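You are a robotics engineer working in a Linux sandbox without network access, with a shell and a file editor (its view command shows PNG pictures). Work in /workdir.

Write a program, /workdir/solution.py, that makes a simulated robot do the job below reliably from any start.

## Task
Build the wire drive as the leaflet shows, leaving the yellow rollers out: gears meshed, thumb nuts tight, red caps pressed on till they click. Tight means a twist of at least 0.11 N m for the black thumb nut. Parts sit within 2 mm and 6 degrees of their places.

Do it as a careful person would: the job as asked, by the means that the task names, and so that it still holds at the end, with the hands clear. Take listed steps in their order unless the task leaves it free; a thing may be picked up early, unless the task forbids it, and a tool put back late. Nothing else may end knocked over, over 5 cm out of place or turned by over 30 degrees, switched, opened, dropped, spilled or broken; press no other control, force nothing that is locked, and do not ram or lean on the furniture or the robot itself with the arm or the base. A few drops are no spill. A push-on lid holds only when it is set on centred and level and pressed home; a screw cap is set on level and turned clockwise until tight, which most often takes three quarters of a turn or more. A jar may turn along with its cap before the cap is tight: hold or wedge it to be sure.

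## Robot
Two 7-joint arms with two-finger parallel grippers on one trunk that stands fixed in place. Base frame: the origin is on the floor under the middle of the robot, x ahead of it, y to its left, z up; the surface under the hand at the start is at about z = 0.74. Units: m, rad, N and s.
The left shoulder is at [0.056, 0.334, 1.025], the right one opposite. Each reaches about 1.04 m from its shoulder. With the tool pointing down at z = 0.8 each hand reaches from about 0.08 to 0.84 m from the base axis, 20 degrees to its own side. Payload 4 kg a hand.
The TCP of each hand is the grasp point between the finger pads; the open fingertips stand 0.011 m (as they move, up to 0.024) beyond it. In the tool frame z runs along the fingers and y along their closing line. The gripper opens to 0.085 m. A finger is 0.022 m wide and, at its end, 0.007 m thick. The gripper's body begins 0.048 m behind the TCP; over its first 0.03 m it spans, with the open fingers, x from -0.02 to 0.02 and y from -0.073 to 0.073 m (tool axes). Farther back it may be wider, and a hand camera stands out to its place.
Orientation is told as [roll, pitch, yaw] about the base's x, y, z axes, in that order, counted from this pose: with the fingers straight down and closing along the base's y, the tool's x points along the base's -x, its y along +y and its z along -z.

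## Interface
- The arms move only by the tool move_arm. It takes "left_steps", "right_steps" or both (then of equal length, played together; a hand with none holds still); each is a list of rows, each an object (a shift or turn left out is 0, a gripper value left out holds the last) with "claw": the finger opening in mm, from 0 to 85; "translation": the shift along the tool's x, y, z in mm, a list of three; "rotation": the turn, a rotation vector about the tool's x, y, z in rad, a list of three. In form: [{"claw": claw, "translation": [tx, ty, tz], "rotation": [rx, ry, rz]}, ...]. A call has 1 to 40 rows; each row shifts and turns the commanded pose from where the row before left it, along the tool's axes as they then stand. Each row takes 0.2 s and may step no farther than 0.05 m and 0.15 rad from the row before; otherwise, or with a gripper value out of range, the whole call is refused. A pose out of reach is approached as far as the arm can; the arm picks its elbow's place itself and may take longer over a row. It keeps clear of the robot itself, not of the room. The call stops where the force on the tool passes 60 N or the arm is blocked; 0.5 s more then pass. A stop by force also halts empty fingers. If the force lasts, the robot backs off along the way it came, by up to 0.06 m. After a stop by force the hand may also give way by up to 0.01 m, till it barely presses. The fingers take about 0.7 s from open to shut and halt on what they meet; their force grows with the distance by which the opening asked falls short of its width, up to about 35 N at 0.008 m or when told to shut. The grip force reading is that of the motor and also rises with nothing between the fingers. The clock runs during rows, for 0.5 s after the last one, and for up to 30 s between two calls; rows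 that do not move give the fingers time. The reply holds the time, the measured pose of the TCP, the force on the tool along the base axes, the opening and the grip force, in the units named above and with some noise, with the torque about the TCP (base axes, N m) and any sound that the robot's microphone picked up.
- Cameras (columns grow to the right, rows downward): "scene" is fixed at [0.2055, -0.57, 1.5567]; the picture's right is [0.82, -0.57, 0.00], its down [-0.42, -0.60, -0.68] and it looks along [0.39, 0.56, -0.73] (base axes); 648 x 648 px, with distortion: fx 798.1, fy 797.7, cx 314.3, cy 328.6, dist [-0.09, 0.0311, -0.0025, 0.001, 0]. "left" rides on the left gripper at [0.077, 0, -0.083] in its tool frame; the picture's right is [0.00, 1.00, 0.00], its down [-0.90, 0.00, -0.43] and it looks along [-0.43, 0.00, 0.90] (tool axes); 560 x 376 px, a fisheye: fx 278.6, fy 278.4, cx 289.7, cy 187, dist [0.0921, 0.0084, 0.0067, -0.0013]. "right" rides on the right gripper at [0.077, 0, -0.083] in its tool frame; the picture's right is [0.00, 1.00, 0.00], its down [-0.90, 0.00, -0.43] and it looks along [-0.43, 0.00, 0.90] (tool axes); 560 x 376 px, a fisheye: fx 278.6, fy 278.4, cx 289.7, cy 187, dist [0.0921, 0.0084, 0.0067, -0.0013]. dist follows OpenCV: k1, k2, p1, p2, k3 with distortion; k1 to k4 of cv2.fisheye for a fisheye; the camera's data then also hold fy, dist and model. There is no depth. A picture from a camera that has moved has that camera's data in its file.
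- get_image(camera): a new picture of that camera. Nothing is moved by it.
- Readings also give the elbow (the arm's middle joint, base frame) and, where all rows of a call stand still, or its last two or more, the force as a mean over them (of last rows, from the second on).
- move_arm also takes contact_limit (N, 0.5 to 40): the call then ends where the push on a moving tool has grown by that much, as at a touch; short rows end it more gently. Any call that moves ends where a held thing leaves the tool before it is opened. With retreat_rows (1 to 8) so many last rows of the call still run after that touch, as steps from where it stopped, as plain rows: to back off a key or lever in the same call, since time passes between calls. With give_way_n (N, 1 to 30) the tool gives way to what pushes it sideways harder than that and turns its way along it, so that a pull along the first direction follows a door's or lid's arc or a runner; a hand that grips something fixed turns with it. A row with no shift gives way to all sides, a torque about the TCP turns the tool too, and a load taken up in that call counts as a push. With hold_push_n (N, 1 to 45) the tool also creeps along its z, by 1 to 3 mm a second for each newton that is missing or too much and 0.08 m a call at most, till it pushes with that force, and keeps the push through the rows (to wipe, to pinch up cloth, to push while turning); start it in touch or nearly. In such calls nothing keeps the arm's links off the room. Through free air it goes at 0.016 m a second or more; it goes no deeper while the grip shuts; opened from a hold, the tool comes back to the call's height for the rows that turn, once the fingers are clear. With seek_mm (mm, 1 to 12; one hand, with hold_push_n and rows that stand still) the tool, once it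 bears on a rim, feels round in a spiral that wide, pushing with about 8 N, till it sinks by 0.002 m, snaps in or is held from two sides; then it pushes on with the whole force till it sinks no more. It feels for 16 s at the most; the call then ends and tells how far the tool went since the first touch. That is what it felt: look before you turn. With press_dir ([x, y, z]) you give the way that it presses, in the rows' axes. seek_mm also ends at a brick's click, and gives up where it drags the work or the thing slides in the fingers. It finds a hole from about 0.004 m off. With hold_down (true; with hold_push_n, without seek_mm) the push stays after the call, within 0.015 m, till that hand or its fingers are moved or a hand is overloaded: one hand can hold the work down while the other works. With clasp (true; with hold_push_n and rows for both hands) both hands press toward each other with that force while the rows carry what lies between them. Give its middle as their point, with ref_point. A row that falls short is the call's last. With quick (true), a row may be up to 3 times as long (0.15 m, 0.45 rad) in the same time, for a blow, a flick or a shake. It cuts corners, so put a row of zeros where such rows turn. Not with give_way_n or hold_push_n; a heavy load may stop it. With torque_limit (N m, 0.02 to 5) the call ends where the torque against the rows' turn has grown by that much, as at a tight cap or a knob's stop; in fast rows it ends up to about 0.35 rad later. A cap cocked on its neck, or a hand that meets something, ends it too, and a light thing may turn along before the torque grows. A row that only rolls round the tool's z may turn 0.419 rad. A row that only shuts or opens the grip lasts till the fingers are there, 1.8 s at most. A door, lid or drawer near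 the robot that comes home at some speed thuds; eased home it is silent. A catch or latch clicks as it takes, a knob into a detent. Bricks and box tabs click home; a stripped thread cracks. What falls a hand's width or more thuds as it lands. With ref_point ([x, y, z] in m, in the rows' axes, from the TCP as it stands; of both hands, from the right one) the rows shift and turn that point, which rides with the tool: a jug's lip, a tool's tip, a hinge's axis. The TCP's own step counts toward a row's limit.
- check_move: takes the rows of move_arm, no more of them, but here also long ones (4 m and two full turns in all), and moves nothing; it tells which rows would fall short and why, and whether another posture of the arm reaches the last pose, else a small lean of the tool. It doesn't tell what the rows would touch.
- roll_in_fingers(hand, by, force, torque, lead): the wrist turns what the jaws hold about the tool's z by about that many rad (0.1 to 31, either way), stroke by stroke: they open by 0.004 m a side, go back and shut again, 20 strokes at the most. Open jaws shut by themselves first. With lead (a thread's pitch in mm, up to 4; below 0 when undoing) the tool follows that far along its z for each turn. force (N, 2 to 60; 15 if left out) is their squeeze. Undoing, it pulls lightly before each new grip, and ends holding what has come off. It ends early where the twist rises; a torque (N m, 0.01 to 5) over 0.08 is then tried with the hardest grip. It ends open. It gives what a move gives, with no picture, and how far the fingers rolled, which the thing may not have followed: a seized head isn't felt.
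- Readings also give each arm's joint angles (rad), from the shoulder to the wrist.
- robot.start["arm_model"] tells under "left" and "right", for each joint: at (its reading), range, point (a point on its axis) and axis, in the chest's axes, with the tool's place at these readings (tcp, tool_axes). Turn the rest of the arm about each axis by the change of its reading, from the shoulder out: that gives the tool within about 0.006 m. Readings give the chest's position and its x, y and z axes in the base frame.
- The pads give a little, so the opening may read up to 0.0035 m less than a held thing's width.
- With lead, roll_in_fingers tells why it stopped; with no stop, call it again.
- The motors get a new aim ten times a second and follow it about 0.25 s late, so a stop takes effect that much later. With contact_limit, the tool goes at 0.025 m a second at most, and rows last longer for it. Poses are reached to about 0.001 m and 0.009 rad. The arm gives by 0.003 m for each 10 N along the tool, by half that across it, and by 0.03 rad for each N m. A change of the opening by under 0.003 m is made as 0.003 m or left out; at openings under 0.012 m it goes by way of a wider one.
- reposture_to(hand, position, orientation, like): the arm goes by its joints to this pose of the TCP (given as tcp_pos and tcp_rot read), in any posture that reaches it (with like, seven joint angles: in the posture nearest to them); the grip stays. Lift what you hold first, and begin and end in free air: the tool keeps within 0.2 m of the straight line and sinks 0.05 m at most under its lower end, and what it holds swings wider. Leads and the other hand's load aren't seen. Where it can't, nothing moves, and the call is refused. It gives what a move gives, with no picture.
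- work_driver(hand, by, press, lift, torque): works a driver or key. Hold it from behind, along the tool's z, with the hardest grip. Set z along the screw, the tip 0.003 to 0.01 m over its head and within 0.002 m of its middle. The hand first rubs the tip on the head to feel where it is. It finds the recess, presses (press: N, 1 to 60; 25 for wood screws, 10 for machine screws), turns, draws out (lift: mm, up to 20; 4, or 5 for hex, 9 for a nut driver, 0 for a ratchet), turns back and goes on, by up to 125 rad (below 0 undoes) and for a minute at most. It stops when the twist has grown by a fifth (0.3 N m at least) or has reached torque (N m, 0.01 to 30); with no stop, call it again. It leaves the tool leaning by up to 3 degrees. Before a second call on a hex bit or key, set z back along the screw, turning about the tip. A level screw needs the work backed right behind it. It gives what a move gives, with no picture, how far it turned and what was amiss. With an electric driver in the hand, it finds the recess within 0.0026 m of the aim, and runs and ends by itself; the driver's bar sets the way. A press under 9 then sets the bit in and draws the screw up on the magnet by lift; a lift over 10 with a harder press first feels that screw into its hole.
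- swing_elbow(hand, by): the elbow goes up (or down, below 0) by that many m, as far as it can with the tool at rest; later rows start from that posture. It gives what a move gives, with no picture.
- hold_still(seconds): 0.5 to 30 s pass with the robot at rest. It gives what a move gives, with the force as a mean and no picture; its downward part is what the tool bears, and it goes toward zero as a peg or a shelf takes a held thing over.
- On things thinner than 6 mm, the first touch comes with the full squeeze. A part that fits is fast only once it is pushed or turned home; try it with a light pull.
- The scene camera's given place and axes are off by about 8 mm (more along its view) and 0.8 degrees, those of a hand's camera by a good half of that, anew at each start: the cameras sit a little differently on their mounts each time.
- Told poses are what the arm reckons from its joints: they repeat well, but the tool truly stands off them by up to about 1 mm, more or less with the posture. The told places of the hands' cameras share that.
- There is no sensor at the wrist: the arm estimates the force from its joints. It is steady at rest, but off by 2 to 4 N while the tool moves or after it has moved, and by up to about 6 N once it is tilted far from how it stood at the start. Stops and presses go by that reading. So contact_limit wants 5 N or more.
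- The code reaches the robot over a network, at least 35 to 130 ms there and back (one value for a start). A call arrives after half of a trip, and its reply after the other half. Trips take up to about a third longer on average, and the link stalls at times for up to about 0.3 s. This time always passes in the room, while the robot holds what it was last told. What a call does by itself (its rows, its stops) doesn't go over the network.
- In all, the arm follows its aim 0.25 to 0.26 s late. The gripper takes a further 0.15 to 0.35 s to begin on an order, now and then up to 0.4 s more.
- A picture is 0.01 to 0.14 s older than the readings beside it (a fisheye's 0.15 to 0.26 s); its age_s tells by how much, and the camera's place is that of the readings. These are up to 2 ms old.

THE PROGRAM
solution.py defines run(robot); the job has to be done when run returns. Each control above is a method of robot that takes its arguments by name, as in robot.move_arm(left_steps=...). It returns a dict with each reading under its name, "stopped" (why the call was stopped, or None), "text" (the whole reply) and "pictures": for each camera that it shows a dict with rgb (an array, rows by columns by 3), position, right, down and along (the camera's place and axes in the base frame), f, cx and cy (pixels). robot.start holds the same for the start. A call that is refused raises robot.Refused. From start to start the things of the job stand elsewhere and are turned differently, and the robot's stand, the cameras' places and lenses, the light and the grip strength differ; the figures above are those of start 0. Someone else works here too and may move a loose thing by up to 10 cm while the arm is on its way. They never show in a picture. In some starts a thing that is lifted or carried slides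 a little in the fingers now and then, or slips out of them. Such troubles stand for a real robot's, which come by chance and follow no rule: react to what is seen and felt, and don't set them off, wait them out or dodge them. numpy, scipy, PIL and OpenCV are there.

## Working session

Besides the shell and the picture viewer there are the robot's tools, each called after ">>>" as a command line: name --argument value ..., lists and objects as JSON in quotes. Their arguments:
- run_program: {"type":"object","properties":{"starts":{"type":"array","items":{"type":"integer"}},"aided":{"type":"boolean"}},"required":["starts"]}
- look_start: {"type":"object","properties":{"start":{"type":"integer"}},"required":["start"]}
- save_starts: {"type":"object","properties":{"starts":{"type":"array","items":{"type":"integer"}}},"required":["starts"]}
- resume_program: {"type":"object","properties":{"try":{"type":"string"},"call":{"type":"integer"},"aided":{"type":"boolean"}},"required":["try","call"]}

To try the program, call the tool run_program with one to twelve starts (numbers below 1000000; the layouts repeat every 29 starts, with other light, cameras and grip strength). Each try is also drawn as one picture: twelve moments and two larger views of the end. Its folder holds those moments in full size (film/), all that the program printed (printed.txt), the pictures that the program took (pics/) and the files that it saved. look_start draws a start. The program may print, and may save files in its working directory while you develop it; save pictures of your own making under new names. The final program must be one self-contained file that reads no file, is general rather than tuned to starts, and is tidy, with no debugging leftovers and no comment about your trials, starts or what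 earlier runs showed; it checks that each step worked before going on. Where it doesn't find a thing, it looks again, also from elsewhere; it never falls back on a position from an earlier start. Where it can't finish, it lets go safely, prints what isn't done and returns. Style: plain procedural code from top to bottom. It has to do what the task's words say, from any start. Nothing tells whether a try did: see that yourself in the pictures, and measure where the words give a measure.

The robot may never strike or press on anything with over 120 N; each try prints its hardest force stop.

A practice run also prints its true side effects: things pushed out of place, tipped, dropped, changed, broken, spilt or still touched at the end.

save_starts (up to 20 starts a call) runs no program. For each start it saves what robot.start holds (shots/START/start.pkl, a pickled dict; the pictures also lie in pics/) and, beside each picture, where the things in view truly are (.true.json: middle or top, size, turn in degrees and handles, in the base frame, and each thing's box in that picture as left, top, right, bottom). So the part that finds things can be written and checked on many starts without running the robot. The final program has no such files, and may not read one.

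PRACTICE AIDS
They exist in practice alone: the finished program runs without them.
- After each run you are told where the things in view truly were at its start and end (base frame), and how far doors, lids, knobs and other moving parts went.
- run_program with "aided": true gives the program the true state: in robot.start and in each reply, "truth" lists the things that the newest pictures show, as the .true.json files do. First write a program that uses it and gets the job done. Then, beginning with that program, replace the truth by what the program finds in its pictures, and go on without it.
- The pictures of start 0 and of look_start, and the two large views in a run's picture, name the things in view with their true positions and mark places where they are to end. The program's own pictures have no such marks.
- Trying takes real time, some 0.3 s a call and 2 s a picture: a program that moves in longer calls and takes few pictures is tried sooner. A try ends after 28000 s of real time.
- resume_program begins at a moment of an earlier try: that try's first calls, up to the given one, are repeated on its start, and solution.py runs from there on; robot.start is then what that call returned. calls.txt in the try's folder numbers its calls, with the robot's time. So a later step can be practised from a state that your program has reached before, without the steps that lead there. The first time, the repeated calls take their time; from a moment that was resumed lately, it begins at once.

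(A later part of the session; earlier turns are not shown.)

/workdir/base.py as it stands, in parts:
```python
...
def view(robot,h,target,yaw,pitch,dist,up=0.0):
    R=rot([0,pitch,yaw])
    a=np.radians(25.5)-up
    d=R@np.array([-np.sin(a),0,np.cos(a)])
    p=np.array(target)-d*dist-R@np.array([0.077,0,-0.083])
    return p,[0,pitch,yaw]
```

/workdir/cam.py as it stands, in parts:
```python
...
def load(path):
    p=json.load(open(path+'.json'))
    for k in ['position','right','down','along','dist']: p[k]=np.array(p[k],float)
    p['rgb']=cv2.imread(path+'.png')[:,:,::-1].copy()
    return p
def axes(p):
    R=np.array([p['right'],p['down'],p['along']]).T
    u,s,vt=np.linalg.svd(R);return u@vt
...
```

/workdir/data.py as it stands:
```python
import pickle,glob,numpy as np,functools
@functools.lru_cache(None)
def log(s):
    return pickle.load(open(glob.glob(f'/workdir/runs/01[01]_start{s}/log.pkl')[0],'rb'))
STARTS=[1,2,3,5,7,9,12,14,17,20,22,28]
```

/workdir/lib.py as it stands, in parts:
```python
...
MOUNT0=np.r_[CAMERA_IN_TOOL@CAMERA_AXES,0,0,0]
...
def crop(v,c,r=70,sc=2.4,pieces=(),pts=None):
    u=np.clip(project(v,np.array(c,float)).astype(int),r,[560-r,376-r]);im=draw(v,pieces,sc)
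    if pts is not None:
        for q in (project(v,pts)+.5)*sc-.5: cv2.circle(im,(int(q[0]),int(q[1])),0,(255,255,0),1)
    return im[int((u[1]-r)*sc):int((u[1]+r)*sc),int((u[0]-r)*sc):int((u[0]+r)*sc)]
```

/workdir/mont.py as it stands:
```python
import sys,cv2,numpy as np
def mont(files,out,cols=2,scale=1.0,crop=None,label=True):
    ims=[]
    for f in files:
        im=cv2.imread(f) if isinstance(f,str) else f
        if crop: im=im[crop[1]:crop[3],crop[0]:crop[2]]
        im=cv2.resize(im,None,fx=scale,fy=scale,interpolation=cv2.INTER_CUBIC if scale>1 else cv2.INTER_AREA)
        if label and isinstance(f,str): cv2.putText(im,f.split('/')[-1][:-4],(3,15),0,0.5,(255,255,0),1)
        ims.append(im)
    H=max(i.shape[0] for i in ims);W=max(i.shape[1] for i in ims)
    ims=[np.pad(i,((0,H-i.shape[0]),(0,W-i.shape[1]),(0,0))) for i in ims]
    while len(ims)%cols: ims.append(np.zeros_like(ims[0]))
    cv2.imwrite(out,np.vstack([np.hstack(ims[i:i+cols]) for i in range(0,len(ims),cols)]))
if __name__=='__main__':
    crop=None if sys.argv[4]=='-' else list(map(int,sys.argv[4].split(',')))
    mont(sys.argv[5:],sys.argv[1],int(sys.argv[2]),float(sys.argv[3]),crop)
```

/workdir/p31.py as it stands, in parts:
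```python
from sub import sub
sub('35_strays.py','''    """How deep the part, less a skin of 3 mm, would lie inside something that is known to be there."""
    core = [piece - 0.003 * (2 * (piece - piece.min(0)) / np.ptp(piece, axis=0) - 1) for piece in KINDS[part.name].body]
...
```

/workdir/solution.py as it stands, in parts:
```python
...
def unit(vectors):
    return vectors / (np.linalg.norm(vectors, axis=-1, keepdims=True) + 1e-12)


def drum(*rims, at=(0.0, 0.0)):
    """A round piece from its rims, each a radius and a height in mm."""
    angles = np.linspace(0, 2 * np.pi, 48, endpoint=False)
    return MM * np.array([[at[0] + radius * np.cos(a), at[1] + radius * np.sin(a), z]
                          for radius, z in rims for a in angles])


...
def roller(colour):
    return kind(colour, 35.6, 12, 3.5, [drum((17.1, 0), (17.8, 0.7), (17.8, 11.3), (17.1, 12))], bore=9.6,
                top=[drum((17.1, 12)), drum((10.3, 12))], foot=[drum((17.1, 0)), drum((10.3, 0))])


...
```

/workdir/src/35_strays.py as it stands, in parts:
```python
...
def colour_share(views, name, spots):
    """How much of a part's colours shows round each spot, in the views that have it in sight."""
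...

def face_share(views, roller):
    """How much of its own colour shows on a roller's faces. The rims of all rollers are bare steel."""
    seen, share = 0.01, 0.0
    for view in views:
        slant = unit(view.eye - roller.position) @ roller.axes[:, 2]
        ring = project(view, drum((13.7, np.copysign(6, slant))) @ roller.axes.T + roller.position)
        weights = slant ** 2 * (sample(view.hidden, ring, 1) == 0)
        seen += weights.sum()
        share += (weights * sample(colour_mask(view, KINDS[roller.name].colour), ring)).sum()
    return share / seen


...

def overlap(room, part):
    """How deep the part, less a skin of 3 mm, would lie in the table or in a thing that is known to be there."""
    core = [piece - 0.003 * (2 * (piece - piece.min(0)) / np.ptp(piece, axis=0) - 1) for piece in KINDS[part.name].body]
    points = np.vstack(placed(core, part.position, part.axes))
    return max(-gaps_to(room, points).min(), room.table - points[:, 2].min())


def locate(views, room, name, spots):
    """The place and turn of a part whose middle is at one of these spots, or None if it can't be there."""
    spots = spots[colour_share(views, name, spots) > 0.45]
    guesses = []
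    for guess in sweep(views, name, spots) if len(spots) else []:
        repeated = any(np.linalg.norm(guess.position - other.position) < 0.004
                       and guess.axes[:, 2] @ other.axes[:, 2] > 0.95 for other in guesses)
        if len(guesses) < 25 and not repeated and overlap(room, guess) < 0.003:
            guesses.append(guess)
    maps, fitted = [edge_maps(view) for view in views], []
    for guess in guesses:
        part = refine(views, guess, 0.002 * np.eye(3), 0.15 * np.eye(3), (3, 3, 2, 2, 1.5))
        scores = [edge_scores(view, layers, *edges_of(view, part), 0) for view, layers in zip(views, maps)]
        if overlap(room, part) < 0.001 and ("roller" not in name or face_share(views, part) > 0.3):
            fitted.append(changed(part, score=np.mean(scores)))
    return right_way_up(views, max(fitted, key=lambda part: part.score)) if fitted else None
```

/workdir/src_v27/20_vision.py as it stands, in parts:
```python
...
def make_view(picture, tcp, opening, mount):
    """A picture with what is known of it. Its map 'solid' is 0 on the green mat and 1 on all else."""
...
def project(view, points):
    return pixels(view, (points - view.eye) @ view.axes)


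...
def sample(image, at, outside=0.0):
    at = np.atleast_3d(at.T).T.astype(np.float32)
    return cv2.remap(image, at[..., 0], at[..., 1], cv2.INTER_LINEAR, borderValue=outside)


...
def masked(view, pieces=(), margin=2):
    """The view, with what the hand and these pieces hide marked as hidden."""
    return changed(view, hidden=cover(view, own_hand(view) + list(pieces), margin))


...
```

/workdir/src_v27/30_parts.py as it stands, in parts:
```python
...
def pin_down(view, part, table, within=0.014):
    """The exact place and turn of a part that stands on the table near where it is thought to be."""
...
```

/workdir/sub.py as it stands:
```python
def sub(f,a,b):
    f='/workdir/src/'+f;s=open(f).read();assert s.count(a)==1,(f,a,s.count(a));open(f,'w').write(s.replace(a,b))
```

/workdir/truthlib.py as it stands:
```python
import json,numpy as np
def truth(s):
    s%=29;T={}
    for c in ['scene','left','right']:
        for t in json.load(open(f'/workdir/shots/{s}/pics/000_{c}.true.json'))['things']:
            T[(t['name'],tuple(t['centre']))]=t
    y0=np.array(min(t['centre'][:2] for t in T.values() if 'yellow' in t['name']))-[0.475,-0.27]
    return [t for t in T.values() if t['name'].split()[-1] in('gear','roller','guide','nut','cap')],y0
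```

```bash
cd /workdir && python3 - <<'E'
from sub import sub
sub('35_strays.py','''def face_share(views, roller):''','''def face_share(views, part):''')
sub('35_strays.py','''        slant = unit(view.eye - roller.position) @ roller.axes[:, 2]
        ring = project(view, drum((13.7, np.copysign(6, slant))) @ roller.axes.T + roller.position)''','''        slant = unit(view.eye - part.position) @ part.axes[:, 2]
        ring = project(view, drum((13.7, np.copysign(6, slant))) @ part.axes.T + part.position)''')
sub('35_strays.py','KINDS[roller.name].colour','KINDS[part.name].colour')
sub('35_strays.py','def overlap(room, part):','def intrusion(room, part):')
sub('35_strays.py','overlap(room, guess)','intrusion(room, guess)')
sub('35_strays.py','if overlap(room, part)','if intrusion(room, part)')
E
python3 build.py && python3 lint.py; awk 'length>120' solution.py; grep -n "dbg\|DBG\|_DEV\|truth\|open(" solution.py; cp -r src src_v28; cp solution.py solution_v28.py; cat src/20_vision.py
```

```text
1781 lines
unused top {'run'}
drum undefined {'at'}
move undefined {'pace', 'claw', 'rest'}
[]
# ---------------------------------------------------------------- cameras

def make_view(picture, tcp, opening, mount):
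    """A picture with what is known of it. Its map 'solid' is 0 on the green mat and 1 on all else."""
    rgb = picture["rgb"].astype(np.float32)
    level = np.log(cv2.GaussianBlur(rgb, (0, 0), 0.7) + 6)
    green, yellow = level[..., 1] - level[..., 0], level[..., 1] - level[..., 2]
    mat = green > np.percentile(green, 60)
    red, yellow = np.median(green[mat]) - green, yellow - np.median(yellow[mat])
    strange = np.max([red - 0.5 * np.clip(yellow, 0, 0.22), -0.45 * yellow, 0.3 * yellow, (rgb[..., 1] - 230) / 80], 0)
    solid = np.clip(2 * strange / np.maximum(cv2.dilate(strange, np.ones((5, 5), np.uint8)), 0.24) - 0.5, 0, 1)
    told = np.array([picture["right"], picture["down"], picture["along"]], float).T
    view = SimpleNamespace(rgb=rgb, red=red, yellow=yellow, solid=solid, tcp=np.array(tcp, float), opening=opening,
                           told=Rotation.from_matrix(told).as_matrix(), dist=picture["dist"],
                           focal=np.array([picture["f"], picture["fy"]]),
                           centre=np.array([picture["cx"], picture["cy"]]))
    view.eye, view.axes = camera(view, mount)
    return view


def camera(view, mount):
    """The camera's place and axes. The mount is its offset from the TCP and its turn, in the told axes."""
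    return view.tcp + view.told @ mount[:3], view.told @ turn_by(mount[3:])


def bend(view, angle):
    return np.polyval([*view.dist[::-1], 1.0], angle * angle)


def pixels(view, rays):
    across = np.linalg.norm(rays[..., :2], axis=-1, keepdims=True) + 1e-12
    angle = np.arctan2(across, rays[..., 2:])
    return view.centre + view.focal * rays[..., :2] / across * angle * bend(view, np.minimum(angle, 1.5))


def project(view, points):
    return pixels(view, (points - view.eye) @ view.axes)


def on_level(view, pixel, z):
    """The point at this height that is seen at the pixel."""
    flat = (pixel - view.centre) / view.focal
    angle = radius = np.linalg.norm(flat) + 1e-12
    for _ in range(12):
        angle = radius / bend(view, angle)
    ray = view.axes @ [*(flat / radius * np.sin(angle)), np.cos(angle)]
    return view.eye + ray * (z - view.eye[2]) / min(ray[2], -1e-3)


def sample(image, at, outside=0.0):
    at = np.atleast_3d(at.T).T.astype(np.float32)
    return cv2.remap(image, at[..., 0], at[..., 1], cv2.INTER_LINEAR, borderValue=outside)


def mean_under(image, mask):
    """The mean of the image under the mask, for each place of the mask within it."""
    return cv2.matchTemplate(image, np.float32(mask / max(mask.sum(), 1)), cv2.TM_CCORR)


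def widened(mask, by):
    return cv2.dilate(np.uint8(mask), cv2.getStructuringElement(cv2.MORPH_ELLIPSE, (2 * by + 1,) * 2))


def without_gaps(mask):
    return cv2.morphologyEx(np.uint8(mask), cv2.MORPH_CLOSE, np.ones((3, 3), np.uint8))


def contour(piece, eye, step):
    """Points along the outline of a convex piece as it is seen from the eye, and the way along it."""
    along = unit(piece.mean(0) - eye)
    across = unit(np.cross(along, [0.6, 0.8, 0.0]))
    seen = (piece - eye) @ np.array([across, np.cross(along, across), along]).T
    corners = piece[cv2.convexHull((seen[:, :2] / seen[:, 2:]).astype(np.float32), returnPoints=False).ravel()]
    corners = np.vstack([corners, corners[:1]])
    length = np.r_[0, np.cumsum(np.linalg.norm(np.diff(corners, axis=0), axis=1))]
    points = np.stack([np.interp(np.arange(0, length[-1], step), length, column) for column in corners.T], 1)
    return points, unit(np.roll(points, -1, 0) - np.roll(points, 1, 0))


def cover(view, pieces, margin=0):
    """The pixels that these pieces hide."""
    mask = np.zeros(view.solid.shape, np.uint8)
    for piece in pieces:
        cv2.fillPoly(mask, [np.round(project(view, contour(piece, view.eye, 0.003)[0])).astype(np.int32)], 1)
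    return widened(mask, margin)


def own_hand(view):
    return placed(fingers(view.opening) + [PALM], view.tcp, view.told @ CAMERA_AXES.T)


def masked(view, pieces=(), margin=2):
    """The view, with what the hand and these pieces hide marked as hidden."""
    return changed(view, hidden=cover(view, own_hand(view) + list(pieces), margin))


# ---------------------------------------------------------------- fitting models to edges

def edge_pixels(view, rays, ways):
    """Where a model's edge points fall in the picture, and the normals of the edges there."""
    at = pixels(view, rays)
    return at, unit(pixels(view, rays + 1e-4 * ways) - at)[..., ::-1] * [1, -1]


def edge_maps(view):
    """For eight directions, how much more the picture changes along each than across it."""
    level = np.log(cv2.GaussianBlur(view.rgb, (0, 0), 0.8) + 12)
    down, right = np.gradient(level, axis=(0, 1))
    along = np.array([np.linalg.norm(right * np.cos(a) + down * np.sin(a), axis=2) for a in np.arange(8) * np.pi / 8])
    across = np.roll(along, 4, 0)
    maps = (along - across) / (along + across + 0.12) * (view.hidden == 0)
    return np.pad(np.float32(maps), ((0, 0), (MARGIN, MARGIN), (MARGIN, MARGIN)))


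def direction_of(normal):
    return np.round(np.arctan2(normal[..., 1], normal[..., 0]) * 8 / np.pi).astype(int) % 8


def edge_scores(view, maps, points, ways, reach):
    """How well a model's edges agree with the picture's, for each shift of them by up to reach pixels."""
    at, normal = edge_pixels(view, (points - view.eye) @ view.axes, ways @ view.axes)
    size = 2 * reach + 1
    corners = np.clip(np.round(at).astype(int) + MARGIN - reach, 0, np.array(maps.shape[:0:-1]) - size)
    return sum(maps[k, row:row + size, column:column + size]
               for k, (column, row) in zip(direction_of(normal), corners)) / len(at)


def find_edges(view, rays, ways, reach):
    """For each model point, the strongest edge within reach across it: pixel, normal and whether it counts."""
    at, normal = edge_pixels(view, rays, ways)
    offsets = np.arange(-reach - 1.5, reach + 1.51, 0.25)
    line = at[:, None] + normal[:, None] * offsets[:, None]
    if reach > 3:
        profile = 100 * cv2.blur(sample(view.solid, line), (7, 1))
        strength = np.maximum(profile[:, :-4] - profile[:, 4:], 0)
    else:
        profile = sample(view.rgb, line)
        strength = np.linalg.norm(profile[:, 4:] - profile[:, :-4], axis=2)
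    offsets = offsets[2:-2]
    crests = strength[:, 4:-4] * (strength[:, 4:-4] >= np.maximum(strength[:, 3:-5], strength[:, 5:-3]))
    peak = np.argmax(crests * np.exp(-0.5 * (offsets[4:-4] / (reach + 0.5)) ** 2), 1)[:, None] + np.arange(9)
    strength = np.take_along_axis(strength, peak, 1)
    weight = np.maximum(strength - 0.5 * strength.max(1, keepdims=True), 0) + 1e-9
    offset = (weight * offsets[peak]).sum(1) / weight.sum(1)
    in_sight = sample(view.hidden, line[:, [0, -1]], 1).max(1) == 0
    return at + normal * offset[:, None], normal, in_sight, in_sight & (crests.max(1) > 6)


def fit_edges(views, edges_from, camera_of, guess, spread, reaches):
    """Varies the guess till a model's edges lie on those in the views.

    camera_of(values, k) gives the k-th camera in the model's frame, edges_from(eye) the edges seen from there.
    Returns the values, and for each view how many edge points are in sight and what share of them fit."""
    spread = np.array(spread, float)
    change = np.zeros(len(spread))
    for reach in reaches:
        matches = []
        for k, view in enumerate(views):
            eye, axes = camera_of(guess + change * spread, k)
            points, ways = edges_from(eye)
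            matches.append((points, *find_edges(view, (points - eye) @ axes, ways @ axes, reach)))

        def misfits(trial):
            for k, (points, target, normal, _, _) in enumerate(matches):
                eye, axes = camera_of(guess + trial * spread, k)
                yield ((pixels(views[k], (points - eye) @ axes) - target) * normal).sum(1)

        misfit = np.concatenate(list(misfits(change)))
        slopes = np.stack([np.concatenate(list(misfits(change + 0.01 * step))) - misfit
                           for step in np.eye(len(change))], 1) / 0.01
        counts = np.concatenate([match[4] for match in matches])
        step = np.zeros(len(change))
        for scale in (reach, reach / 2, reach / 4, reach / 4, reach / 4):
            weighted = slopes.T * (counts / (1 + ((misfit + slopes @ step) / scale) ** 2) / max(1.0, reach / 3) ** 2)
            step = -np.linalg.solve(weighted @ slopes + np.eye(len(change)), weighted @ misfit + change)
        change = change + step
    support = [(match[3].sum(), (match[4] & (abs(misfit) < 0.8)).sum() / max(match[3].sum(), 1))
               for match, misfit in zip(matches, misfits(change))]
    return guess + change * spread, np.array(support)


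def tooth_phase(view, centre, radius, count):
    """The direction of a tooth, from the ripple of the picture round a brass wheel."""
    angles = np.linspace(0, 2 * np.pi, 360, endpoint=False)
    at = project(view, centre + radius * np.stack([np.cos(angles), np.sin(angles), 0 * angles], 1))
    values, in_sight = sample(view.rgb, at)[0, :, 0], sample(view.hidden, at, 1)[0] == 0
    ripple = (values - uniform_filter1d(values, 360 // count, mode="wrap")) * np.exp(1j * count * angles)
    return np.angle((ripple * in_sight).sum()) / count


# ---------------------------------------------------------------- the plate

def spot_plate(view):
    """The likeliest place of a slab with a brass wheel on it: score and [x, y, z, yaw]."""
    cell, half = 0.003, 30
    z = TABLE_GUESS + PLATE_HEIGHT
    grid = np.stack(np.broadcast_arrays(np.arange(0.1, 1.0, cell)[:, None], np.arange(-0.6, 0.6, cell), z), -1)
    at = project(view, grid)
    known = 1 - sample(masked(view, margin=15).hidden, at, 1).astype(np.float32)
    brass = np.clip(sample(view.yellow, at) / 0.3, 0, 1) * sample(view.solid, at) * known
    grey = (2 * sample(view.solid, at) - 1) * known - brass
    near = cell * np.stack([*np.mgrid[-half:half + 1, -half:half + 1], np.zeros((2 * half + 1,) * 2)], -1)
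    best = (0.0, None)
    for yaw in np.radians(np.arange(-180, 180, 6)):
        local = near @ turn_z(yaw)
        beyond = np.maximum(local - PLATE.max(0), PLATE.min(0) - local)[..., :2].max(-1)
        wheel = np.linalg.norm((local - PINION)[..., :2], axis=-1) < 0.015
        slab, round_it = (beyond < 0) & ~wheel, (beyond > 0) & (beyond < 0.012)
        score = np.maximum(mean_under(grey, slab) - mean_under(grey, round_it), 0) * mean_under(brass, wheel)
        i, j = np.unravel_index(score.argmax(), score.shape)
        if score[i, j] > best[0]:
            best = (score[i, j], np.array([*grid[i + half, j + half], yaw]))
    return best


def plate_edges(eye):
    return contour(PLATE, eye, 0.003)


def calibrate(views, plate, mount, reaches):
    """Finds the plate and the camera's true mount together, from views of the plate from all round."""
    def camera_of(values, k):
        eye, axes = camera(views[k], values[4:10])
        slack = values[10 + 6 * k:16 + 6 * k]
        frame = turn_z(values[3])
        return (eye + slack[:3] - values[:3]) @ frame, frame.T @ axes @ turn_by(slack[3:])

    spread = [0.02, 0.02, 0.01, 0.1] + [0.008] * 3 + [0.012] * 3 + ([0.0003] * 3 + [0.001] * 3) * len(views)
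    values, support = fit_edges([masked(view, margin=14) for view in views], plate_edges, camera_of,
                                np.r_[plate, mount, np.zeros(6 * len(views))], spread, reaches)
    for view in views:
        view.eye, view.axes = camera(view, values[4:10])
    return values[:4], values[4:10], np.median(support[:, 1])
```

>>> run_program --starts '[138,142,143,144,124,127]'

```text
start 138: the program ran to its end; ended at 1152 s after 405 calls; force stops 0; side effects: none; picture: runs/036_start138/film.png
truly, at the start (base frame, m): drive gear middle [0.658, 0.278, 0.75], turned 83.0 degrees; grooved blue roller middle [0.667, 0.021, 0.746], turned 128.0 degrees; drive gear middle [0.395, 0.34, 0.75], turned -149.0 degrees; grooved blue roller middle [0.763, 0.06, 0.746], turned -53.0 degrees; drive gear middle [0.494, 0.199, 0.75], turned 113.0 degrees; plain black roller middle [0.696, -0.054, 0.746], turned 103.0 degrees; drive gear middle [0.753, 0.328, 0.75], turned 113.0 degrees; plain black roller middle [0.509, 0.058, 0.746], turned -94.0 degrees; brass wire guide middle [0.568, 0.368, 0.754], turned 113.0 degrees; black thumb nut middle [0.609, 0.424, 0.753], turned 166.0 degrees; red axle cap middle [0.607, 0.231, 0.746], turned -12.0 degrees; black thumb nut middle [0.531, 0.267, 0.753], turned 109.0 degrees; red axle cap middle [0.768, -0.007, 0.746], turned -127.0 degrees; grooved yellow roller middle [0.575, -0.12, 0.746], turned -90.0 degrees; grooved yellow roller middle [0.643, -0.12, 0.746], turned -90.0 degrees
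truly, at the end (base frame, m): drive gear middle [0.643, 0.17, 0.796], turned 164.0 degrees; grooved blue roller middle [0.607, 0.17, 0.8], turned 65.0 degrees; drive gear middle [0.607, 0.17, 0.796], turned -154.0 degrees; grooved blue roller middle [0.607, 0.11, 0.8], turned -70.0 degrees; drive gear middle [0.607, 0.11, 0.796], turned -167.0 degrees; plain black roller middle [0.643, 0.11, 0.8], turned 90.0 degrees; drive gear middle [0.643, 0.11, 0.796], turned 137.0 degrees; plain black roller middle [0.643, 0.17, 0.8], turned 52.0 degrees; brass wire guide middle [0.625, 0.14, 0.808], turned 90.0 degrees; black thumb nut middle [0.607, 0.17, 0.82], turned 145.0 degrees; red axle cap middle [0.643, 0.11, 0.813], turned 23.0 degrees; black thumb nut middle [0.607, 0.11, 0.82], turned 94.0 degrees; red axle cap middle [0.643, 0.17, 0.813], turned -127.0 degrees; silver nozzle middle [0.6, -0.43, 0.897], turned -90.0 degrees; burnt insulator middle [0.58, -0.32, 0.746], turned -90.0 degrees; red tray middle [0.63, -0.58, 0.752], turned -90.0 degrees
The wire drive is built.

start 142: the program ran to its end; ended at 3851 s after 1806 calls; force stops 0; side effects: none; picture: runs/036_start142/film.png
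truly, at the start (base frame, m): drive gear middle [0.528, 0.22, 0.75], turned -121.0 degrees; grooved blue roller middle [0.468, 0.002, 0.746], turned 103.0 degrees; drive gear middle [0.451, 0.188, 0.75], turned 57.0 degrees; grooved blue roller middle [0.695, -0.184, 0.746], turned -100.0 degrees; drive gear middle [0.716, 0.003, 0.75], turned 163.0 degrees; plain black roller middle [0.583, -0.084, 0.746], turned 47.0 degrees; drive gear middle [0.642, 0.212, 0.75], turned -131.0 degrees; plain black roller middle [0.695, -0.104, 0.746], turned 132.0 degrees; brass wire guide middle [0.447, 0.264, 0.754], turned 128.0 degrees; black thumb nut middle [0.693, 0.145, 0.753], turned 177.0 degrees; red axle cap middle [0.506, -0.063, 0.746], turned -89.0 degrees; black thumb nut middle [0.66, 0.047, 0.753], turned -89.0 degrees; red axle cap middle [0.638, 0.136, 0.746], turned -105.0 degrees; grooved yellow roller middle [0.525, -0.17, 0.746], turned -90.0 degrees; grooved yellow roller middle [0.593, -0.17, 0.746], turned -90.0 degrees; silver nozzle middle [0.55, -0.48, 0.897], turned -90.0 degrees
truly, at the end (base frame, m): drive gear middle [0.557, 0.06, 0.796], turned -47.0 degrees; grooved blue roller middle [0.557, 0.121, 0.8], turned 89.0 degrees; drive gear middle [0.557, 0.12, 0.796], turned 67.0 degrees; grooved blue roller middle [0.556, 0.06, 0.8], turned -59.0 degrees; drive gear middle [0.593, 0.06, 0.796], turned -163.0 degrees; plain black roller middle [0.593, 0.121, 0.8], turned 18.0 degrees; drive gear middle [0.593, 0.12, 0.796], turned -39.0 degrees; plain black roller middle [0.708, -0.094, 0.746], turned 129.0 degrees; brass wire guide middle [0.447, 0.264, 0.754], turned 128.0 degrees; black thumb nut middle [0.693, 0.145, 0.753], turned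 177.0 degrees; red axle cap middle [0.506, -0.063, 0.746], turned -89.0 degrees; black thumb nut middle [0.66, 0.047, 0.753], turned -89.0 degrees; red axle cap middle [0.638, 0.136, 0.746], turned -105.0 degrees; silver nozzle middle [0.55, -0.48, 0.897], turned -90.0 degrees; burnt insulator middle [0.53, -0.37, 0.746], turned -90.0 degrees; grooved yellow roller middle [0.525, -0.17, 0.746], turned -90.0 degrees
truly, parts that move: light switch rocker turns from -7 (shut) to 7 (open) degrees: 7 at the start, 7 to 7 on the way, 7 at the end
The black roller slipped out of the fingers.
Stopped, as no black roller was found. Not done: black roller, guide, thumb nut, thumb nut, cap, cap

start 143: the program ran to its end; ended at 933 s after 311 calls; force stops 0; side effects: none; picture: runs/036_start143/film.png
truly, at the start (base frame, m): drive gear middle [0.354, 0.173, 0.75], turned -20.0 degrees; grooved blue roller middle [0.463, 0.18, 0.746], turned -25.0 degrees; drive gear middle [0.474, 0.302, 0.75], turned -21.0 degrees; grooved blue roller middle [0.681, -0.156, 0.746], turned -9.0 degrees; drive gear middle [0.473, -0.119, 0.75], turned 110.0 degrees; plain black roller middle [0.418, -0.019, 0.746], turned -107.0 degrees; drive gear middle [0.391, 0.079, 0.75], turned -12.0 degrees; plain black roller middle [0.371, -0.149, 0.746], turned 75.0 degrees; brass wire guide middle [0.529, 0.201, 0.754], turned -170.0 degrees; black thumb nut middle [0.607, -0.029, 0.753], turned -132.0 degrees; red axle cap middle [0.547, -0.099, 0.746], turned -21.0 degrees; black thumb nut middle [0.578, 0.276, 0.753], turned 13.0 degrees; red axle cap middle [0.642, -0.089, 0.746], turned 166.0 degrees; grooved yellow roller middle [0.475, -0.22, 0.746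], turned -90.0 degrees; grooved yellow roller middle [0.543, -0.22, 0.746], turned -90.0 degrees; silver nozzle middle [0.5, -0.53, 0.897], turned -90.0 degrees
truly, at the end (base frame, m): drive gear middle [0.543, 0.07, 0.796], turned 82.0 degrees; grooved blue roller middle [0.506, 0.07, 0.8], turned -58.0 degrees; drive gear middle [0.507, 0.07, 0.796], turned -13.0 degrees; grooved blue roller middle [0.506, 0.011, 0.8], turned 36.0 degrees; drive gear middle [0.543, 0.01, 0.796], turned 158.0 degrees; plain black roller middle [0.543, 0.071, 0.8], turned -96.0 degrees; drive gear middle [0.507, 0.01, 0.796], turned 93.0 degrees; plain black roller middle [0.543, 0.01, 0.8], turned 109.0 degrees; brass wire guide middle [0.525, 0.04, 0.808], turned -90.0 degrees; black thumb nut middle [0.507, 0.01, 0.82], turned -90.0 degrees; red axle cap middle [0.543, 0.07, 0.813], turned -135.0 degrees; black thumb nut middle [0.507, 0.07, 0.82], turned -9.0 degrees; red axle cap middle [0.543, 0.01, 0.813], turned 179.0 degrees; silver nozzle middle [0.5, -0.53, 0.897], turned -90.0 degrees; burnt insulator middle [0.48, -0.42, 0.746], turned -90.0 degrees; grooved yellow roller middle [0.475, -0.22, 0.746], turned -90.0 degrees
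The gear slipped out of the fingers.
The wire drive is built.

start 144: the program ran to its end; ended at 1293 s after 475 calls; force stops 0; side effects: none; picture: runs/036_start144/film.png
truly, at the start (base frame, m): drive gear middle [0.513, -0.13, 0.75], turned -97.0 degrees; grooved blue roller middle [0.727, -0.211, 0.746], turned -6.0 degrees; drive gear middle [0.696, 0.243, 0.75], turned -15.0 degrees; grooved blue roller middle [0.735, 0.098, 0.746], turned -133.0 degrees; drive gear middle [0.749, -0.078, 0.75], turned 85.0 degrees; plain black roller middle [0.762, 0.0, 0.746], turned -57.0 degrees; drive gear middle [0.738, 0.349, 0.75], turned -140.0 degrees; plain black roller middle [0.593, 0.262, 0.746], turned 149.0 degrees; brass wire guide middle [0.777, 0.15, 0.754], turned -150.0 degrees; black thumb nut middle [0.59, 0.377, 0.753], turned 157.0 degrees; red axle cap middle [0.556, 0.128, 0.746], turned -139.0 degrees; black thumb nut middle [0.646, 0.341, 0.753], turned -86.0 degrees; red axle cap middle [0.599, -0.076, 0.746], turned -131.0 degrees; grooved yellow roller middle [0.575, -0.22, 0.746], turned -90.0 degrees; grooved yellow roller middle [0.643, -0.22, 0.746], turned -90.0 degrees; burnt insulator middle [0.58, -0.42, 0.746], turned -90.0 degrees
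truly, at the end (base frame, m): drive gear middle [0.607, 0.07, 0.796], turned 166.0 degrees; grooved blue roller middle [0.607, 0.07, 0.8], turned 43.0 degrees; drive gear middle [0.607, 0.01, 0.796], turned 51.0 degrees; grooved blue roller middle [0.606, 0.01, 0.8], turned -170.0 degrees; drive gear middle [0.643, 0.01, 0.796], turned 81.0 degrees; plain black roller middle [0.643, 0.01, 0.8], turned 154.0 degrees; drive gear middle [0.643, 0.07, 0.796], turned -56.0 degrees; plain black roller middle [0.643, 0.071, 0.8], turned 93.0 degrees; brass wire guide middle [0.625, 0.04, 0.808], turned -91.0 degrees; black thumb nut middle [0.607, 0.07, 0.82], turned 132.0 degrees; red axle cap middle [0.643, 0.01, 0.813], turned -120.0 degrees; black thumb nut middle [0.607, 0.01, 0.82], turned -117.0 degrees; red axle cap middle [0.643, 0.07, 0.813], turned -159.0 degrees; copper contact tip middle [0.6, -0.53, 0.927], turned -90.0 degrees; silver nozzle middle [0.6, -0.53, 0.897], turned -90.0 degrees; burnt insulator middle [0.58, -0.42, 0.746], turned -90.0 degrees
The gear slipped out of the fingers.
The gear slipped out of the fingers.
The gear slipped out of the fingers.
The wire drive is built.

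start 124: the program ran to its end; ended at 867 s after 283 calls; force stops 0; side effects: none; picture: runs/036_start124/film.png
truly, at the start (base frame, m): drive gear middle [0.569, -0.239, 0.75], turned -104.0 degrees; grooved blue roller middle [0.35, -0.061, 0.746], turned -17.0 degrees; drive gear middle [0.653, 0.236, 0.75], turned -21.0 degrees; grooved blue roller middle [0.332, -0.16, 0.746], turned 19.0 degrees; drive gear middle [0.411, 0.16, 0.75], turned 65.0 degrees; plain black roller middle [0.391, 0.003, 0.746], turned -139.0 degrees; drive gear middle [0.533, 0.244, 0.75], turned -15.0 degrees; plain black roller middle [0.664, -0.204, 0.746], turned 156.0 degrees; brass wire guide middle [0.505, 0.064, 0.754], turned 151.0 degrees; black thumb nut middle [0.569, 0.158, 0.753], turned -41.0 degrees; red axle cap middle [0.42, -0.185, 0.746], turned -70.0 degrees; black thumb nut middle [0.649, 0.1, 0.753], turned -131.0 degrees; red axle cap middle [0.602, -0.156, 0.746], turned -76.0 degrees; grooved yellow roller middle [0.475, -0.32, 0.746], turned -90.0 degrees; grooved yellow roller middle [0.543, -0.32, 0.746], turned -90.0 degrees; wire drive leaflet middle [0.851, 0.024, 0.873], turned -99.0 degrees
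truly, at the end (base frame, m): drive gear middle [0.507, -0.03, 0.796], turned 167.0 degrees; grooved blue roller middle [0.506, -0.03, 0.8], turned -20.0 degrees; drive gear middle [0.543, -0.089, 0.796], turned -45.0 degrees; grooved blue roller middle [0.507, -0.089, 0.8], turned 37.0 degrees; drive gear middle [0.507, -0.089, 0.796], turned 13.0 degrees; plain black roller middle [0.543, -0.029, 0.8], turned -128.0 degrees; drive gear middle [0.543, -0.03, 0.796], turned -77.0 degrees; plain black roller middle [0.543, -0.089, 0.8], turned -156.0 degrees; brass wire guide middle [0.525, -0.06, 0.808], turned 90.0 degrees; black thumb nut middle [0.507, -0.03, 0.82], turned -60.0 degrees; red axle cap middle [0.543, -0.03, 0.813], turned -177.0 degrees; black thumb nut middle [0.507, -0.09, 0.82], turned -154.0 degrees; red axle cap middle [0.543, -0.09, 0.813], turned -103.0 degrees; grooved yellow roller middle [0.475, -0.32, 0.746], turned -90.0 degrees; silver nozzle middle [0.5, -0.63, 0.897], turned -90.0 degrees; burnt insulator middle [0.48, -0.52, 0.746], turned -90.0 degrees
The wire drive is built.

start 127: the program ran to its end; ended at 882 s after 287 calls; force stops 0; side effects: none; picture: runs/036_start127/film.png
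truly, at the start (base frame, m): drive gear middle [0.299, 0.134, 0.75], turned 38.0 degrees; grooved blue roller middle [0.631, 0.035, 0.746], turned -105.0 degrees; drive gear middle [0.616, 0.146, 0.75], turned 18.0 degrees; grooved blue roller middle [0.64, -0.157, 0.746], turned 158.0 degrees; drive gear middle [0.425, -0.138, 0.75], turned -23.0 degrees; plain black roller middle [0.635, -0.341, 0.746], turned -37.0 degrees; drive gear middle [0.416, 0.238, 0.75], turned 112.0 degrees; plain black roller middle [0.42, 0.103, 0.746], turned 40.0 degrees; brass wire guide middle [0.516, 0.065, 0.754], turned -116.0 degrees; black thumb nut middle [0.577, 0.237, 0.753], turned -178.0 degrees; red axle cap middle [0.561, -0.198, 0.746], turned -112.0 degrees; black thumb nut middle [0.379, -0.025, 0.753], turned 115.0 degrees; red axle cap middle [0.711, -0.207, 0.746], turned -126.0 degrees; grooved yellow roller middle [0.475, -0.32, 0.746], turned -90.0 degrees; grooved yellow roller middle [0.543, -0.32, 0.746], turned -90.0 degrees
truly, at the end (base frame, m): drive gear middle [0.507, -0.09, 0.796], turned -25.0 degrees; grooved blue roller middle [0.507, -0.089, 0.8], turned -87.0 degrees; drive gear middle [0.543, -0.09, 0.796], turned -5.0 degrees; grooved blue roller middle [0.507, -0.03, 0.8], turned -162.0 degrees; drive gear middle [0.507, -0.03, 0.796], turned -114.0 degrees; plain black roller middle [0.544, -0.03, 0.8], turned 19.0 degrees; drive gear middle [0.543, -0.03, 0.796], turned 45.0 degrees; plain black roller middle [0.543, -0.089, 0.8], turned 51.0 degrees; brass wire guide middle [0.525, -0.06, 0.808], turned -89.0 degrees; black thumb nut middle [0.507, -0.03, 0.82], turned 156.0 degrees; red axle cap middle [0.543, -0.03, 0.813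], turned 148.0 degrees; black thumb nut middle [0.507, -0.09, 0.82], turned 99.0 degrees; red axle cap middle [0.543, -0.09, 0.813], turned -112.0 degrees; copper contact tip middle [0.5, -0.63, 0.927], turned -90.0 degrees; grooved yellow roller middle [0.475, -0.32, 0.746], turned -90.0 degrees; silver nozzle middle [0.5, -0.63, 0.897], turned -90.0 degrees
The wire drive is built.
```

```bash
cd /workdir && ls runs/036_start142 && ls runs/036_start142/pics | head -5 && ls runs/036_start142/pics | wc -l && grep -n "left the tool\|hold_still" runs/036_start142/calls.txt | head; sed -n 1,3p runs/036_start142/calls.txt | cut -c1-250
```

```text
calls.txt
film
film.png
pics
printed.txt
solution.py
000_left.json
000_left.png
000_right.json
000_right.png
000_scene.json
1536
198:198 370.6 s hold_still
1 3.0 s reposture_to
2 5.7 s reposture_to
3 8.5 s move_arm
```

View /workdir/runs/036_start142/film.png

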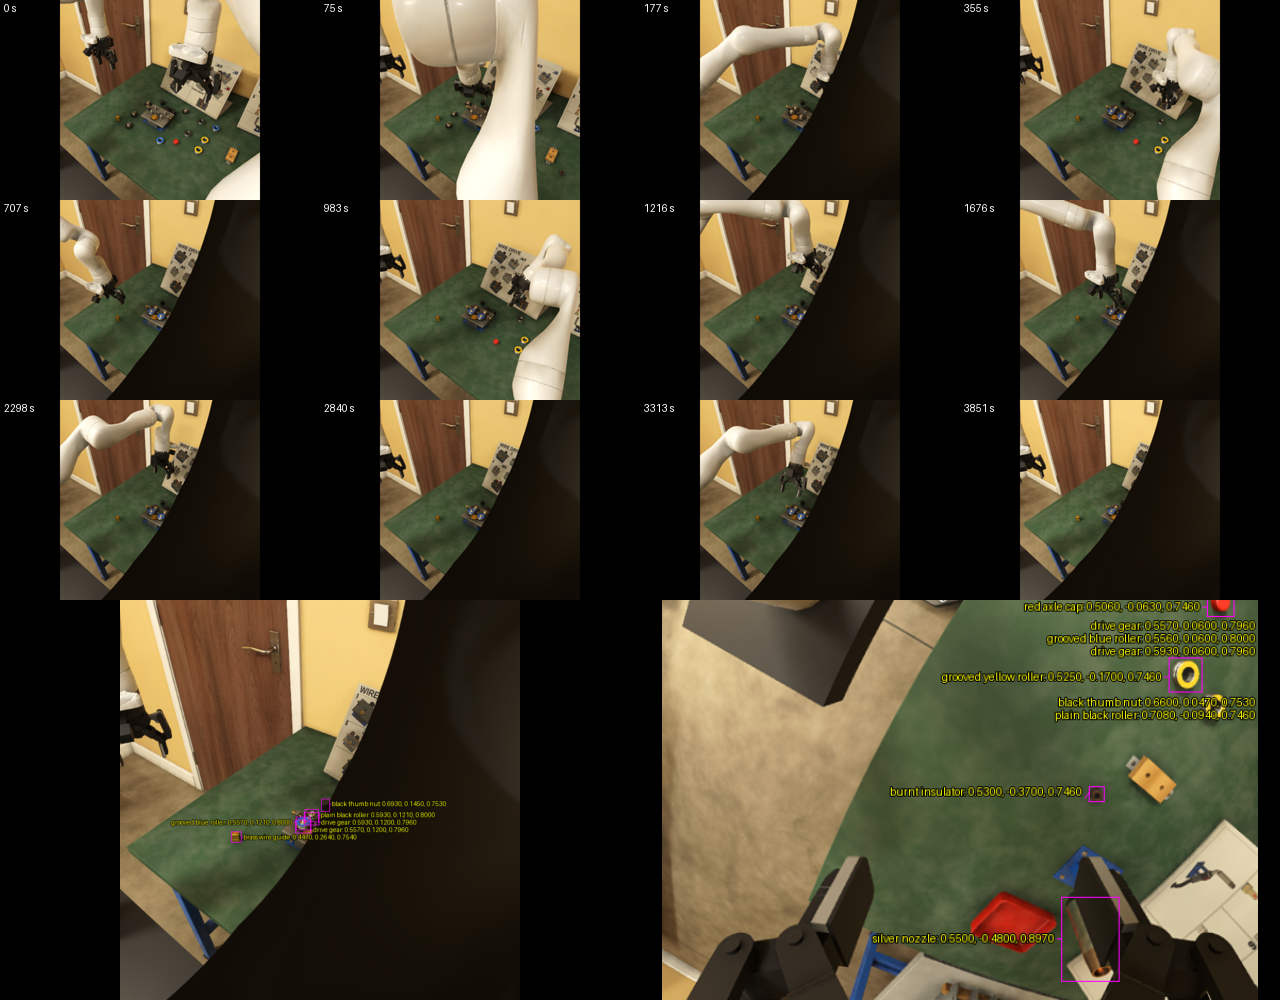

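```bash
cd /workdir && sed -n 186,290p runs/036_start142/calls.txt | awk '{printf "%s:%s:%s ", $1,$2,substr($4,1,4)}'; echo; ls runs/036_start142/pics | grep png | sed -n 58,110p | tr '\n' ' '; cat runs/036_start142/pics/$(ls runs/036_start142/pics | grep json | sed -n 70p) | head -c 900
```

```text
186:346.6:get_ 187:348.0:move 188:349.4:move 189:352.4:repo 190:355.5:move 191:359.9:move 192:360.0:get_ 193:361.6:move 194:364.6:move 195:366.4:move 196:366.5:get_ 197:368.0:move 198:370.6:hold 199:371.8:move 200:373.5:move 201:373.6:get_ 202:376.3:move 203:376.4:get_ 204:379.3:move 205:379.4:get_ 206:382.2:move 207:382.3:get_ 208:385.2:move 209:385.3:get_ 210:388.1:move 211:388.2:get_ 212:397.5:move 213:399.3:move 214:399.4:get_ 215:402.3:move 216:402.4:get_ 217:405.2:move 218:405.3:get_ 219:408.2:move 220:408.3:get_ 221:411.1:move 222:411.2:get_ 223:431.2:move 224:431.4:get_ 225:433.6:move 226:433.7:get_ 227:436.0:move 228:436.2:get_ 229:439.2:move 230:439.4:get_ 231:441.6:move 232:441.7:get_ 233:445.2:move 234:445.3:get_ 235:448.3:move 236:448.5:get_ 237:451.7:repo 238:454.5:move 239:454.6:get_ 240:456.9:move 241:457.0:get_ 242:459.2:move 243:459.4:get_ 244:462.4:move 245:462.5:get_ 246:464.8:move 247:465.0:get_ 248:468.4:move 249:468.5:get_ 250:471.6:move 251:471.7:get_ 252:473.8:move 253:473.9:get_ 254:474.9:move 255:477.6:repo 256:480.3:move 257:480.4:get_ 258:483.2:move 259:483.4:get_ 260:486.2:move 261:486.3:get_ 262:489.2:move 263:489.3:get_ 264:492.1:move 265:492.2:get_ 266:494.0:move 267:504.7:repo 268:507.4:move 269:507.5:get_ 270:510.9:move 271:511.1:get_ 272:513.0:move 273:513.1:get_ 274:514.0:move 275:521.6:repo 276:525.9:move 277:526.0:get_ 278:530.0:move 279:530.1:get_ 280:533.6:move 281:533.7:get_ 282:535.6:move 283:535.7:get_ 284:542.7:move 285:542.9:get_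 286:545.7:move 287:545.8:get_ 288:548.7:move 289:548.8:get_ 290:551.6:move 
1064_right.png 1066_right.png 1068_right.png 1071_right.png 1073_right.png 1075_right.png 1077_right.png 1079_right.png 107_left.png 1083_left.png 1085_left.png 1087_left.png 1089_left.png 1091_left.png 1094_left.png 1096_left.png 1098_left.png 1100_left.png 1102_left.png 1105_left.png 1107_left.png 1110_left.png 1112_left.png 1114_left.png 1117_left.png 1119_left.png 1121_left.png 1123_left.png 1125_left.png 1128_left.png 1130_left.png 1132_left.png 1134_left.png 1136_left.png 1139_left.png 1141_left.png 1143_left.png 1145_left.png 1147_left.png 1150_left.png 1152_left.png 1154_left.png 1156_left.png 1158_left.png 1161_left.png 1165_left.png 1167_left.png 1169_left.png 116_left.png 1171_left.png 1173_left.png 1175_left.png 1178_left.png {"position": [0.7223, 0.2668, 0.92], "right": [0.2746, -0.9615, -0.0045], "down": [-0.5616, -0.1642, 0.811], "along": [-0.7805, -0.2202, -0.585], "f": 278.6, "cx": 289.7, "cy": 187.0, "fy": 278.4, "dist": [0.0921, 0.0084, 0.0067, -0.0013], "model": "fisheye", "age_s": 0.19}
```

```bash
cd /workdir && python3 - <<'E'
import cv2,glob,numpy as np
ims=[]
for n in (192,196,201,203,205,207,209,211):
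    f=glob.glob(f'runs/036_start142/pics/{n}_*.png')[0]
    im=cv2.imread(f);cv2.putText(im,str(n),(5,20),0,.7,(255,255,255),2);ims.append(cv2.resize(im,None,fx=.8,fy=.8,interpolation=cv2.INTER_AREA))
ims.append(ims[0]*0)
cv2.imwrite('v/a.png',np.vstack([np.hstack(ims[i:i+3]) for i in (0,3,6)]))
E
```

```text
Traceback (most recent call last):
  File "<stdin>", line 4, in <module>
IndexError: list index out of range
```

View /workdir/v/a.png

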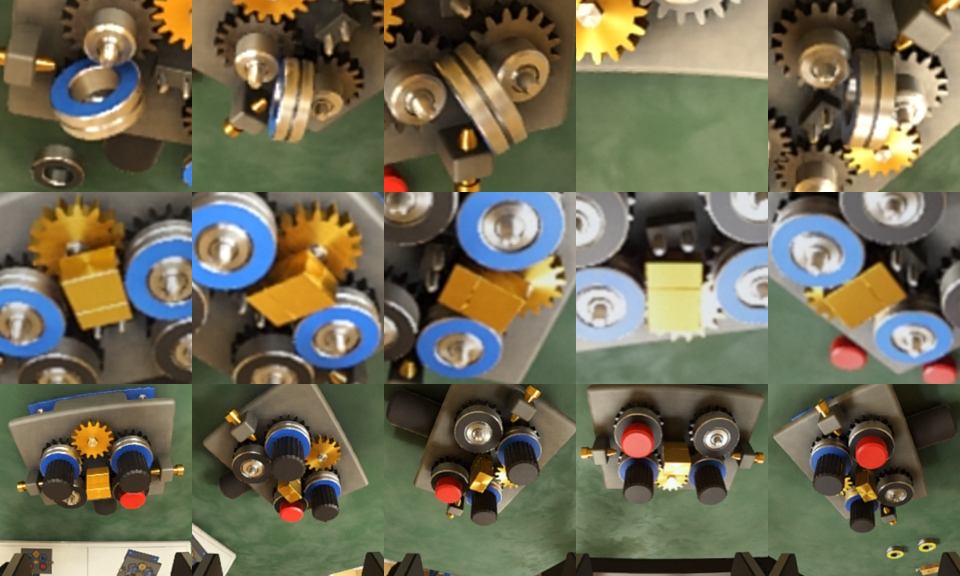

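```bash
cd /workdir && ls runs/036_start142/pics | grep png | sort -n | awk -F_ '$1>180 && $1<330' | tr '\n' ' '; python3 - <<'E'
import cv2,glob,numpy as np,os
fs=sorted(glob.glob('runs/036_start142/pics/*.png'),key=lambda f:int(os.path.basename(f).split('_')[0]))
fs=[f for f in fs if 190<int(os.path.basename(f).split('_')[0])][:9]
ims=[]
for f in fs:
    im=cv2.imread(f);cv2.putText(im,os.path.basename(f),(5,20),0,.7,(255,255,255),2);ims.append(cv2.resize(im,None,fx=.8,fy=.8,interpolation=cv2.INTER_AREA))
cv2.imwrite('v/b142.png',np.vstack([np.hstack(ims[i:i+3]) for i in (0,3,6)]))
E
```

```text
181_left.png 188_right.png 192_right.png 201_right.png 208_left.png 212_left.png 221_left.png 228_right.png 232_right.png 237_right.png 240_right.png 242_right.png 244_right.png 246_right.png 248_right.png 252_right.png 254_right.png 256_right.png 258_right.png 260_right.png 263_right.png 265_right.png 267_right.png 269_right.png 271_right.png 273_right.png 275_right.png 279_left.png 281_left.png 283_left.png 285_left.png 287_left.png 289_left.png 291_left.png 293_left.png 298_right.png 300_right.png 302_right.png 304_right.png 306_right.png 311_left.png 313_left.png 315_left.png 319_right.png 321_right.png 323_right.png 326_right.png 328_right.png 
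```

View /workdir/v/b142.png

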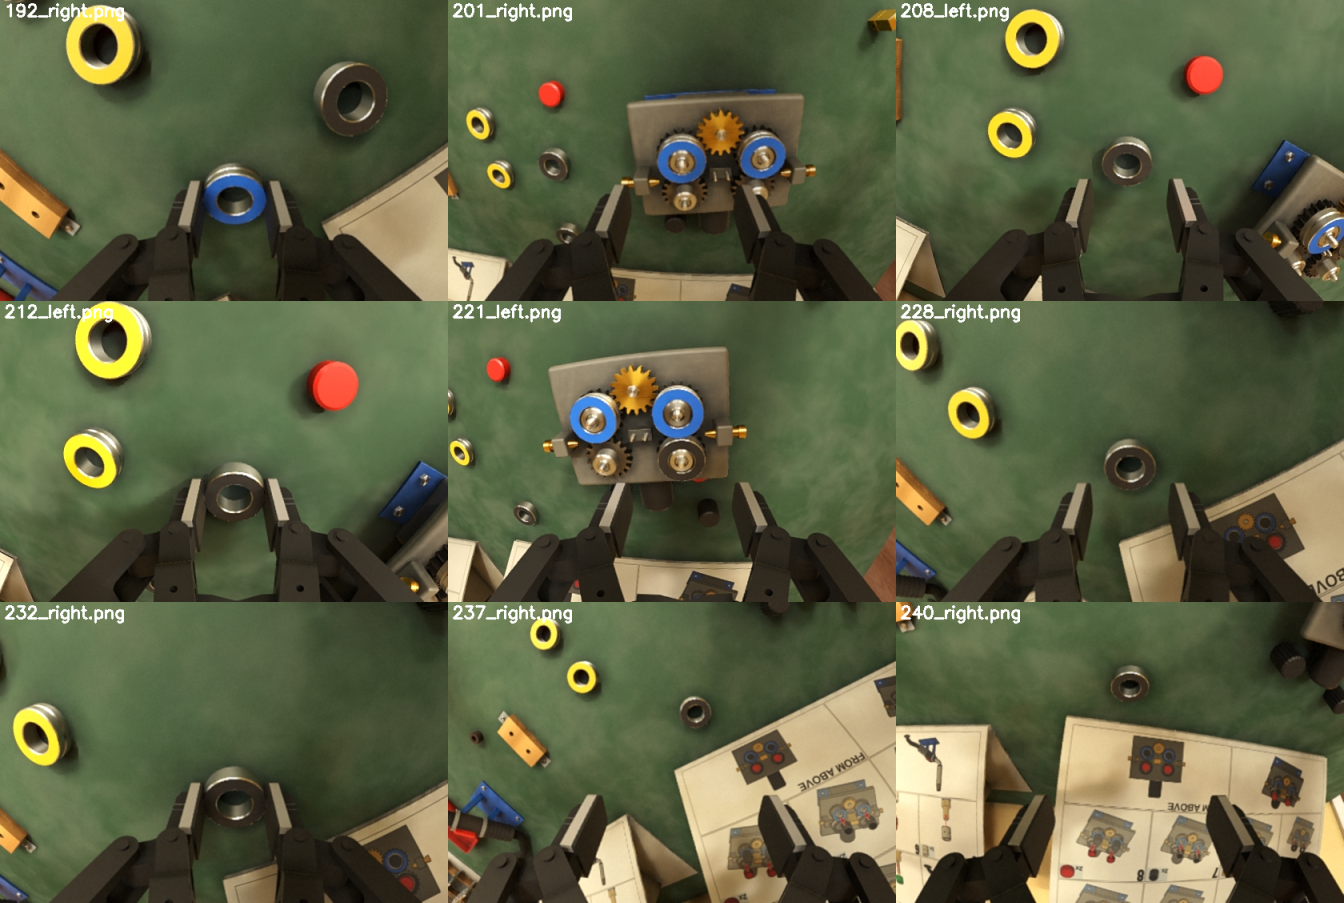

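```bash
cd /workdir && cat >> lib.py <<'E'
import json
def PV(run,n,opening=.085,mount=MOUNT0):
    f=glob.glob(f'/workdir/runs/{run}/pics/{n:03d}_*.png')[0]
    p=json.load(open(f[:-3]+'json'));p['rgb']=cv2.imread(f)[:,:,::-1].copy()
    told=np.array([p['right'],p['down'],p['along']]).T
    return make_view(p,np.array(p['position'])-told@MOUNT0[:3],opening,mount)
E
cat > t_g.py <<'E'
from lib import *
run='036_start142'
views=[masked(PV(run,n)) for n in (240,242,244,246,248)]
c=np.array([.708,-.094,.746])
print('share',colour_share(views,'black roller',c[None]))
p=SimpleNamespace(name='black roller',position=c,axes=np.eye(3))
ims=[]
for v in views:
    q=pin_down(v,p,.74);ring=project(v,q.position+drum((13.7,6)))
    print(q.position*1000,'%.2f %.2f'%(q.fit,q.score),'face %.2f'%face_share([v],q),'yellow',np.percentile(sample(v.yellow,ring),[10,50,90]),'red',np.percentile(sample(v.red,ring),[10,50,90]),'solid',np.percentile(sample(v.solid,ring),[10,50,90]))
    ims.append(crop(v,q.position,40,3))
cv2.imwrite('v/hard.png',np.hstack(ims))
E
python3 t_g.py
```

```text
share [0.39]
[708.08 -89.64 746.  ] 0.64 0.35 face 1.00 yellow [-0.12 -0.1  -0.08] red [0.35 0.35 0.37] solid [1. 1. 1.]
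[709.11 -91.78 746.  ] 0.71 0.38 face 1.00 yellow [-0.12 -0.1  -0.07] red [0.34 0.35 0.37] solid [1. 1. 1.]
[ 703.16 -101.15  746.  ] 0.11 0.01 face 0.00 yellow [0. 0. 0.] red [0. 0. 0.] solid [0. 0. 0.]
[720.67 -86.36 746.  ] 0.00 0.00 face 0.00 yellow [0. 0. 0.] red [0. 0. 0.] solid [0. 0. 0.]
[705.72 -90.03 746.  ] 0.67 0.33 face 1.00 yellow [-0.15 -0.13 -0.12] red [0.27 0.29 0.31] solid [1. 1. 1.]
```

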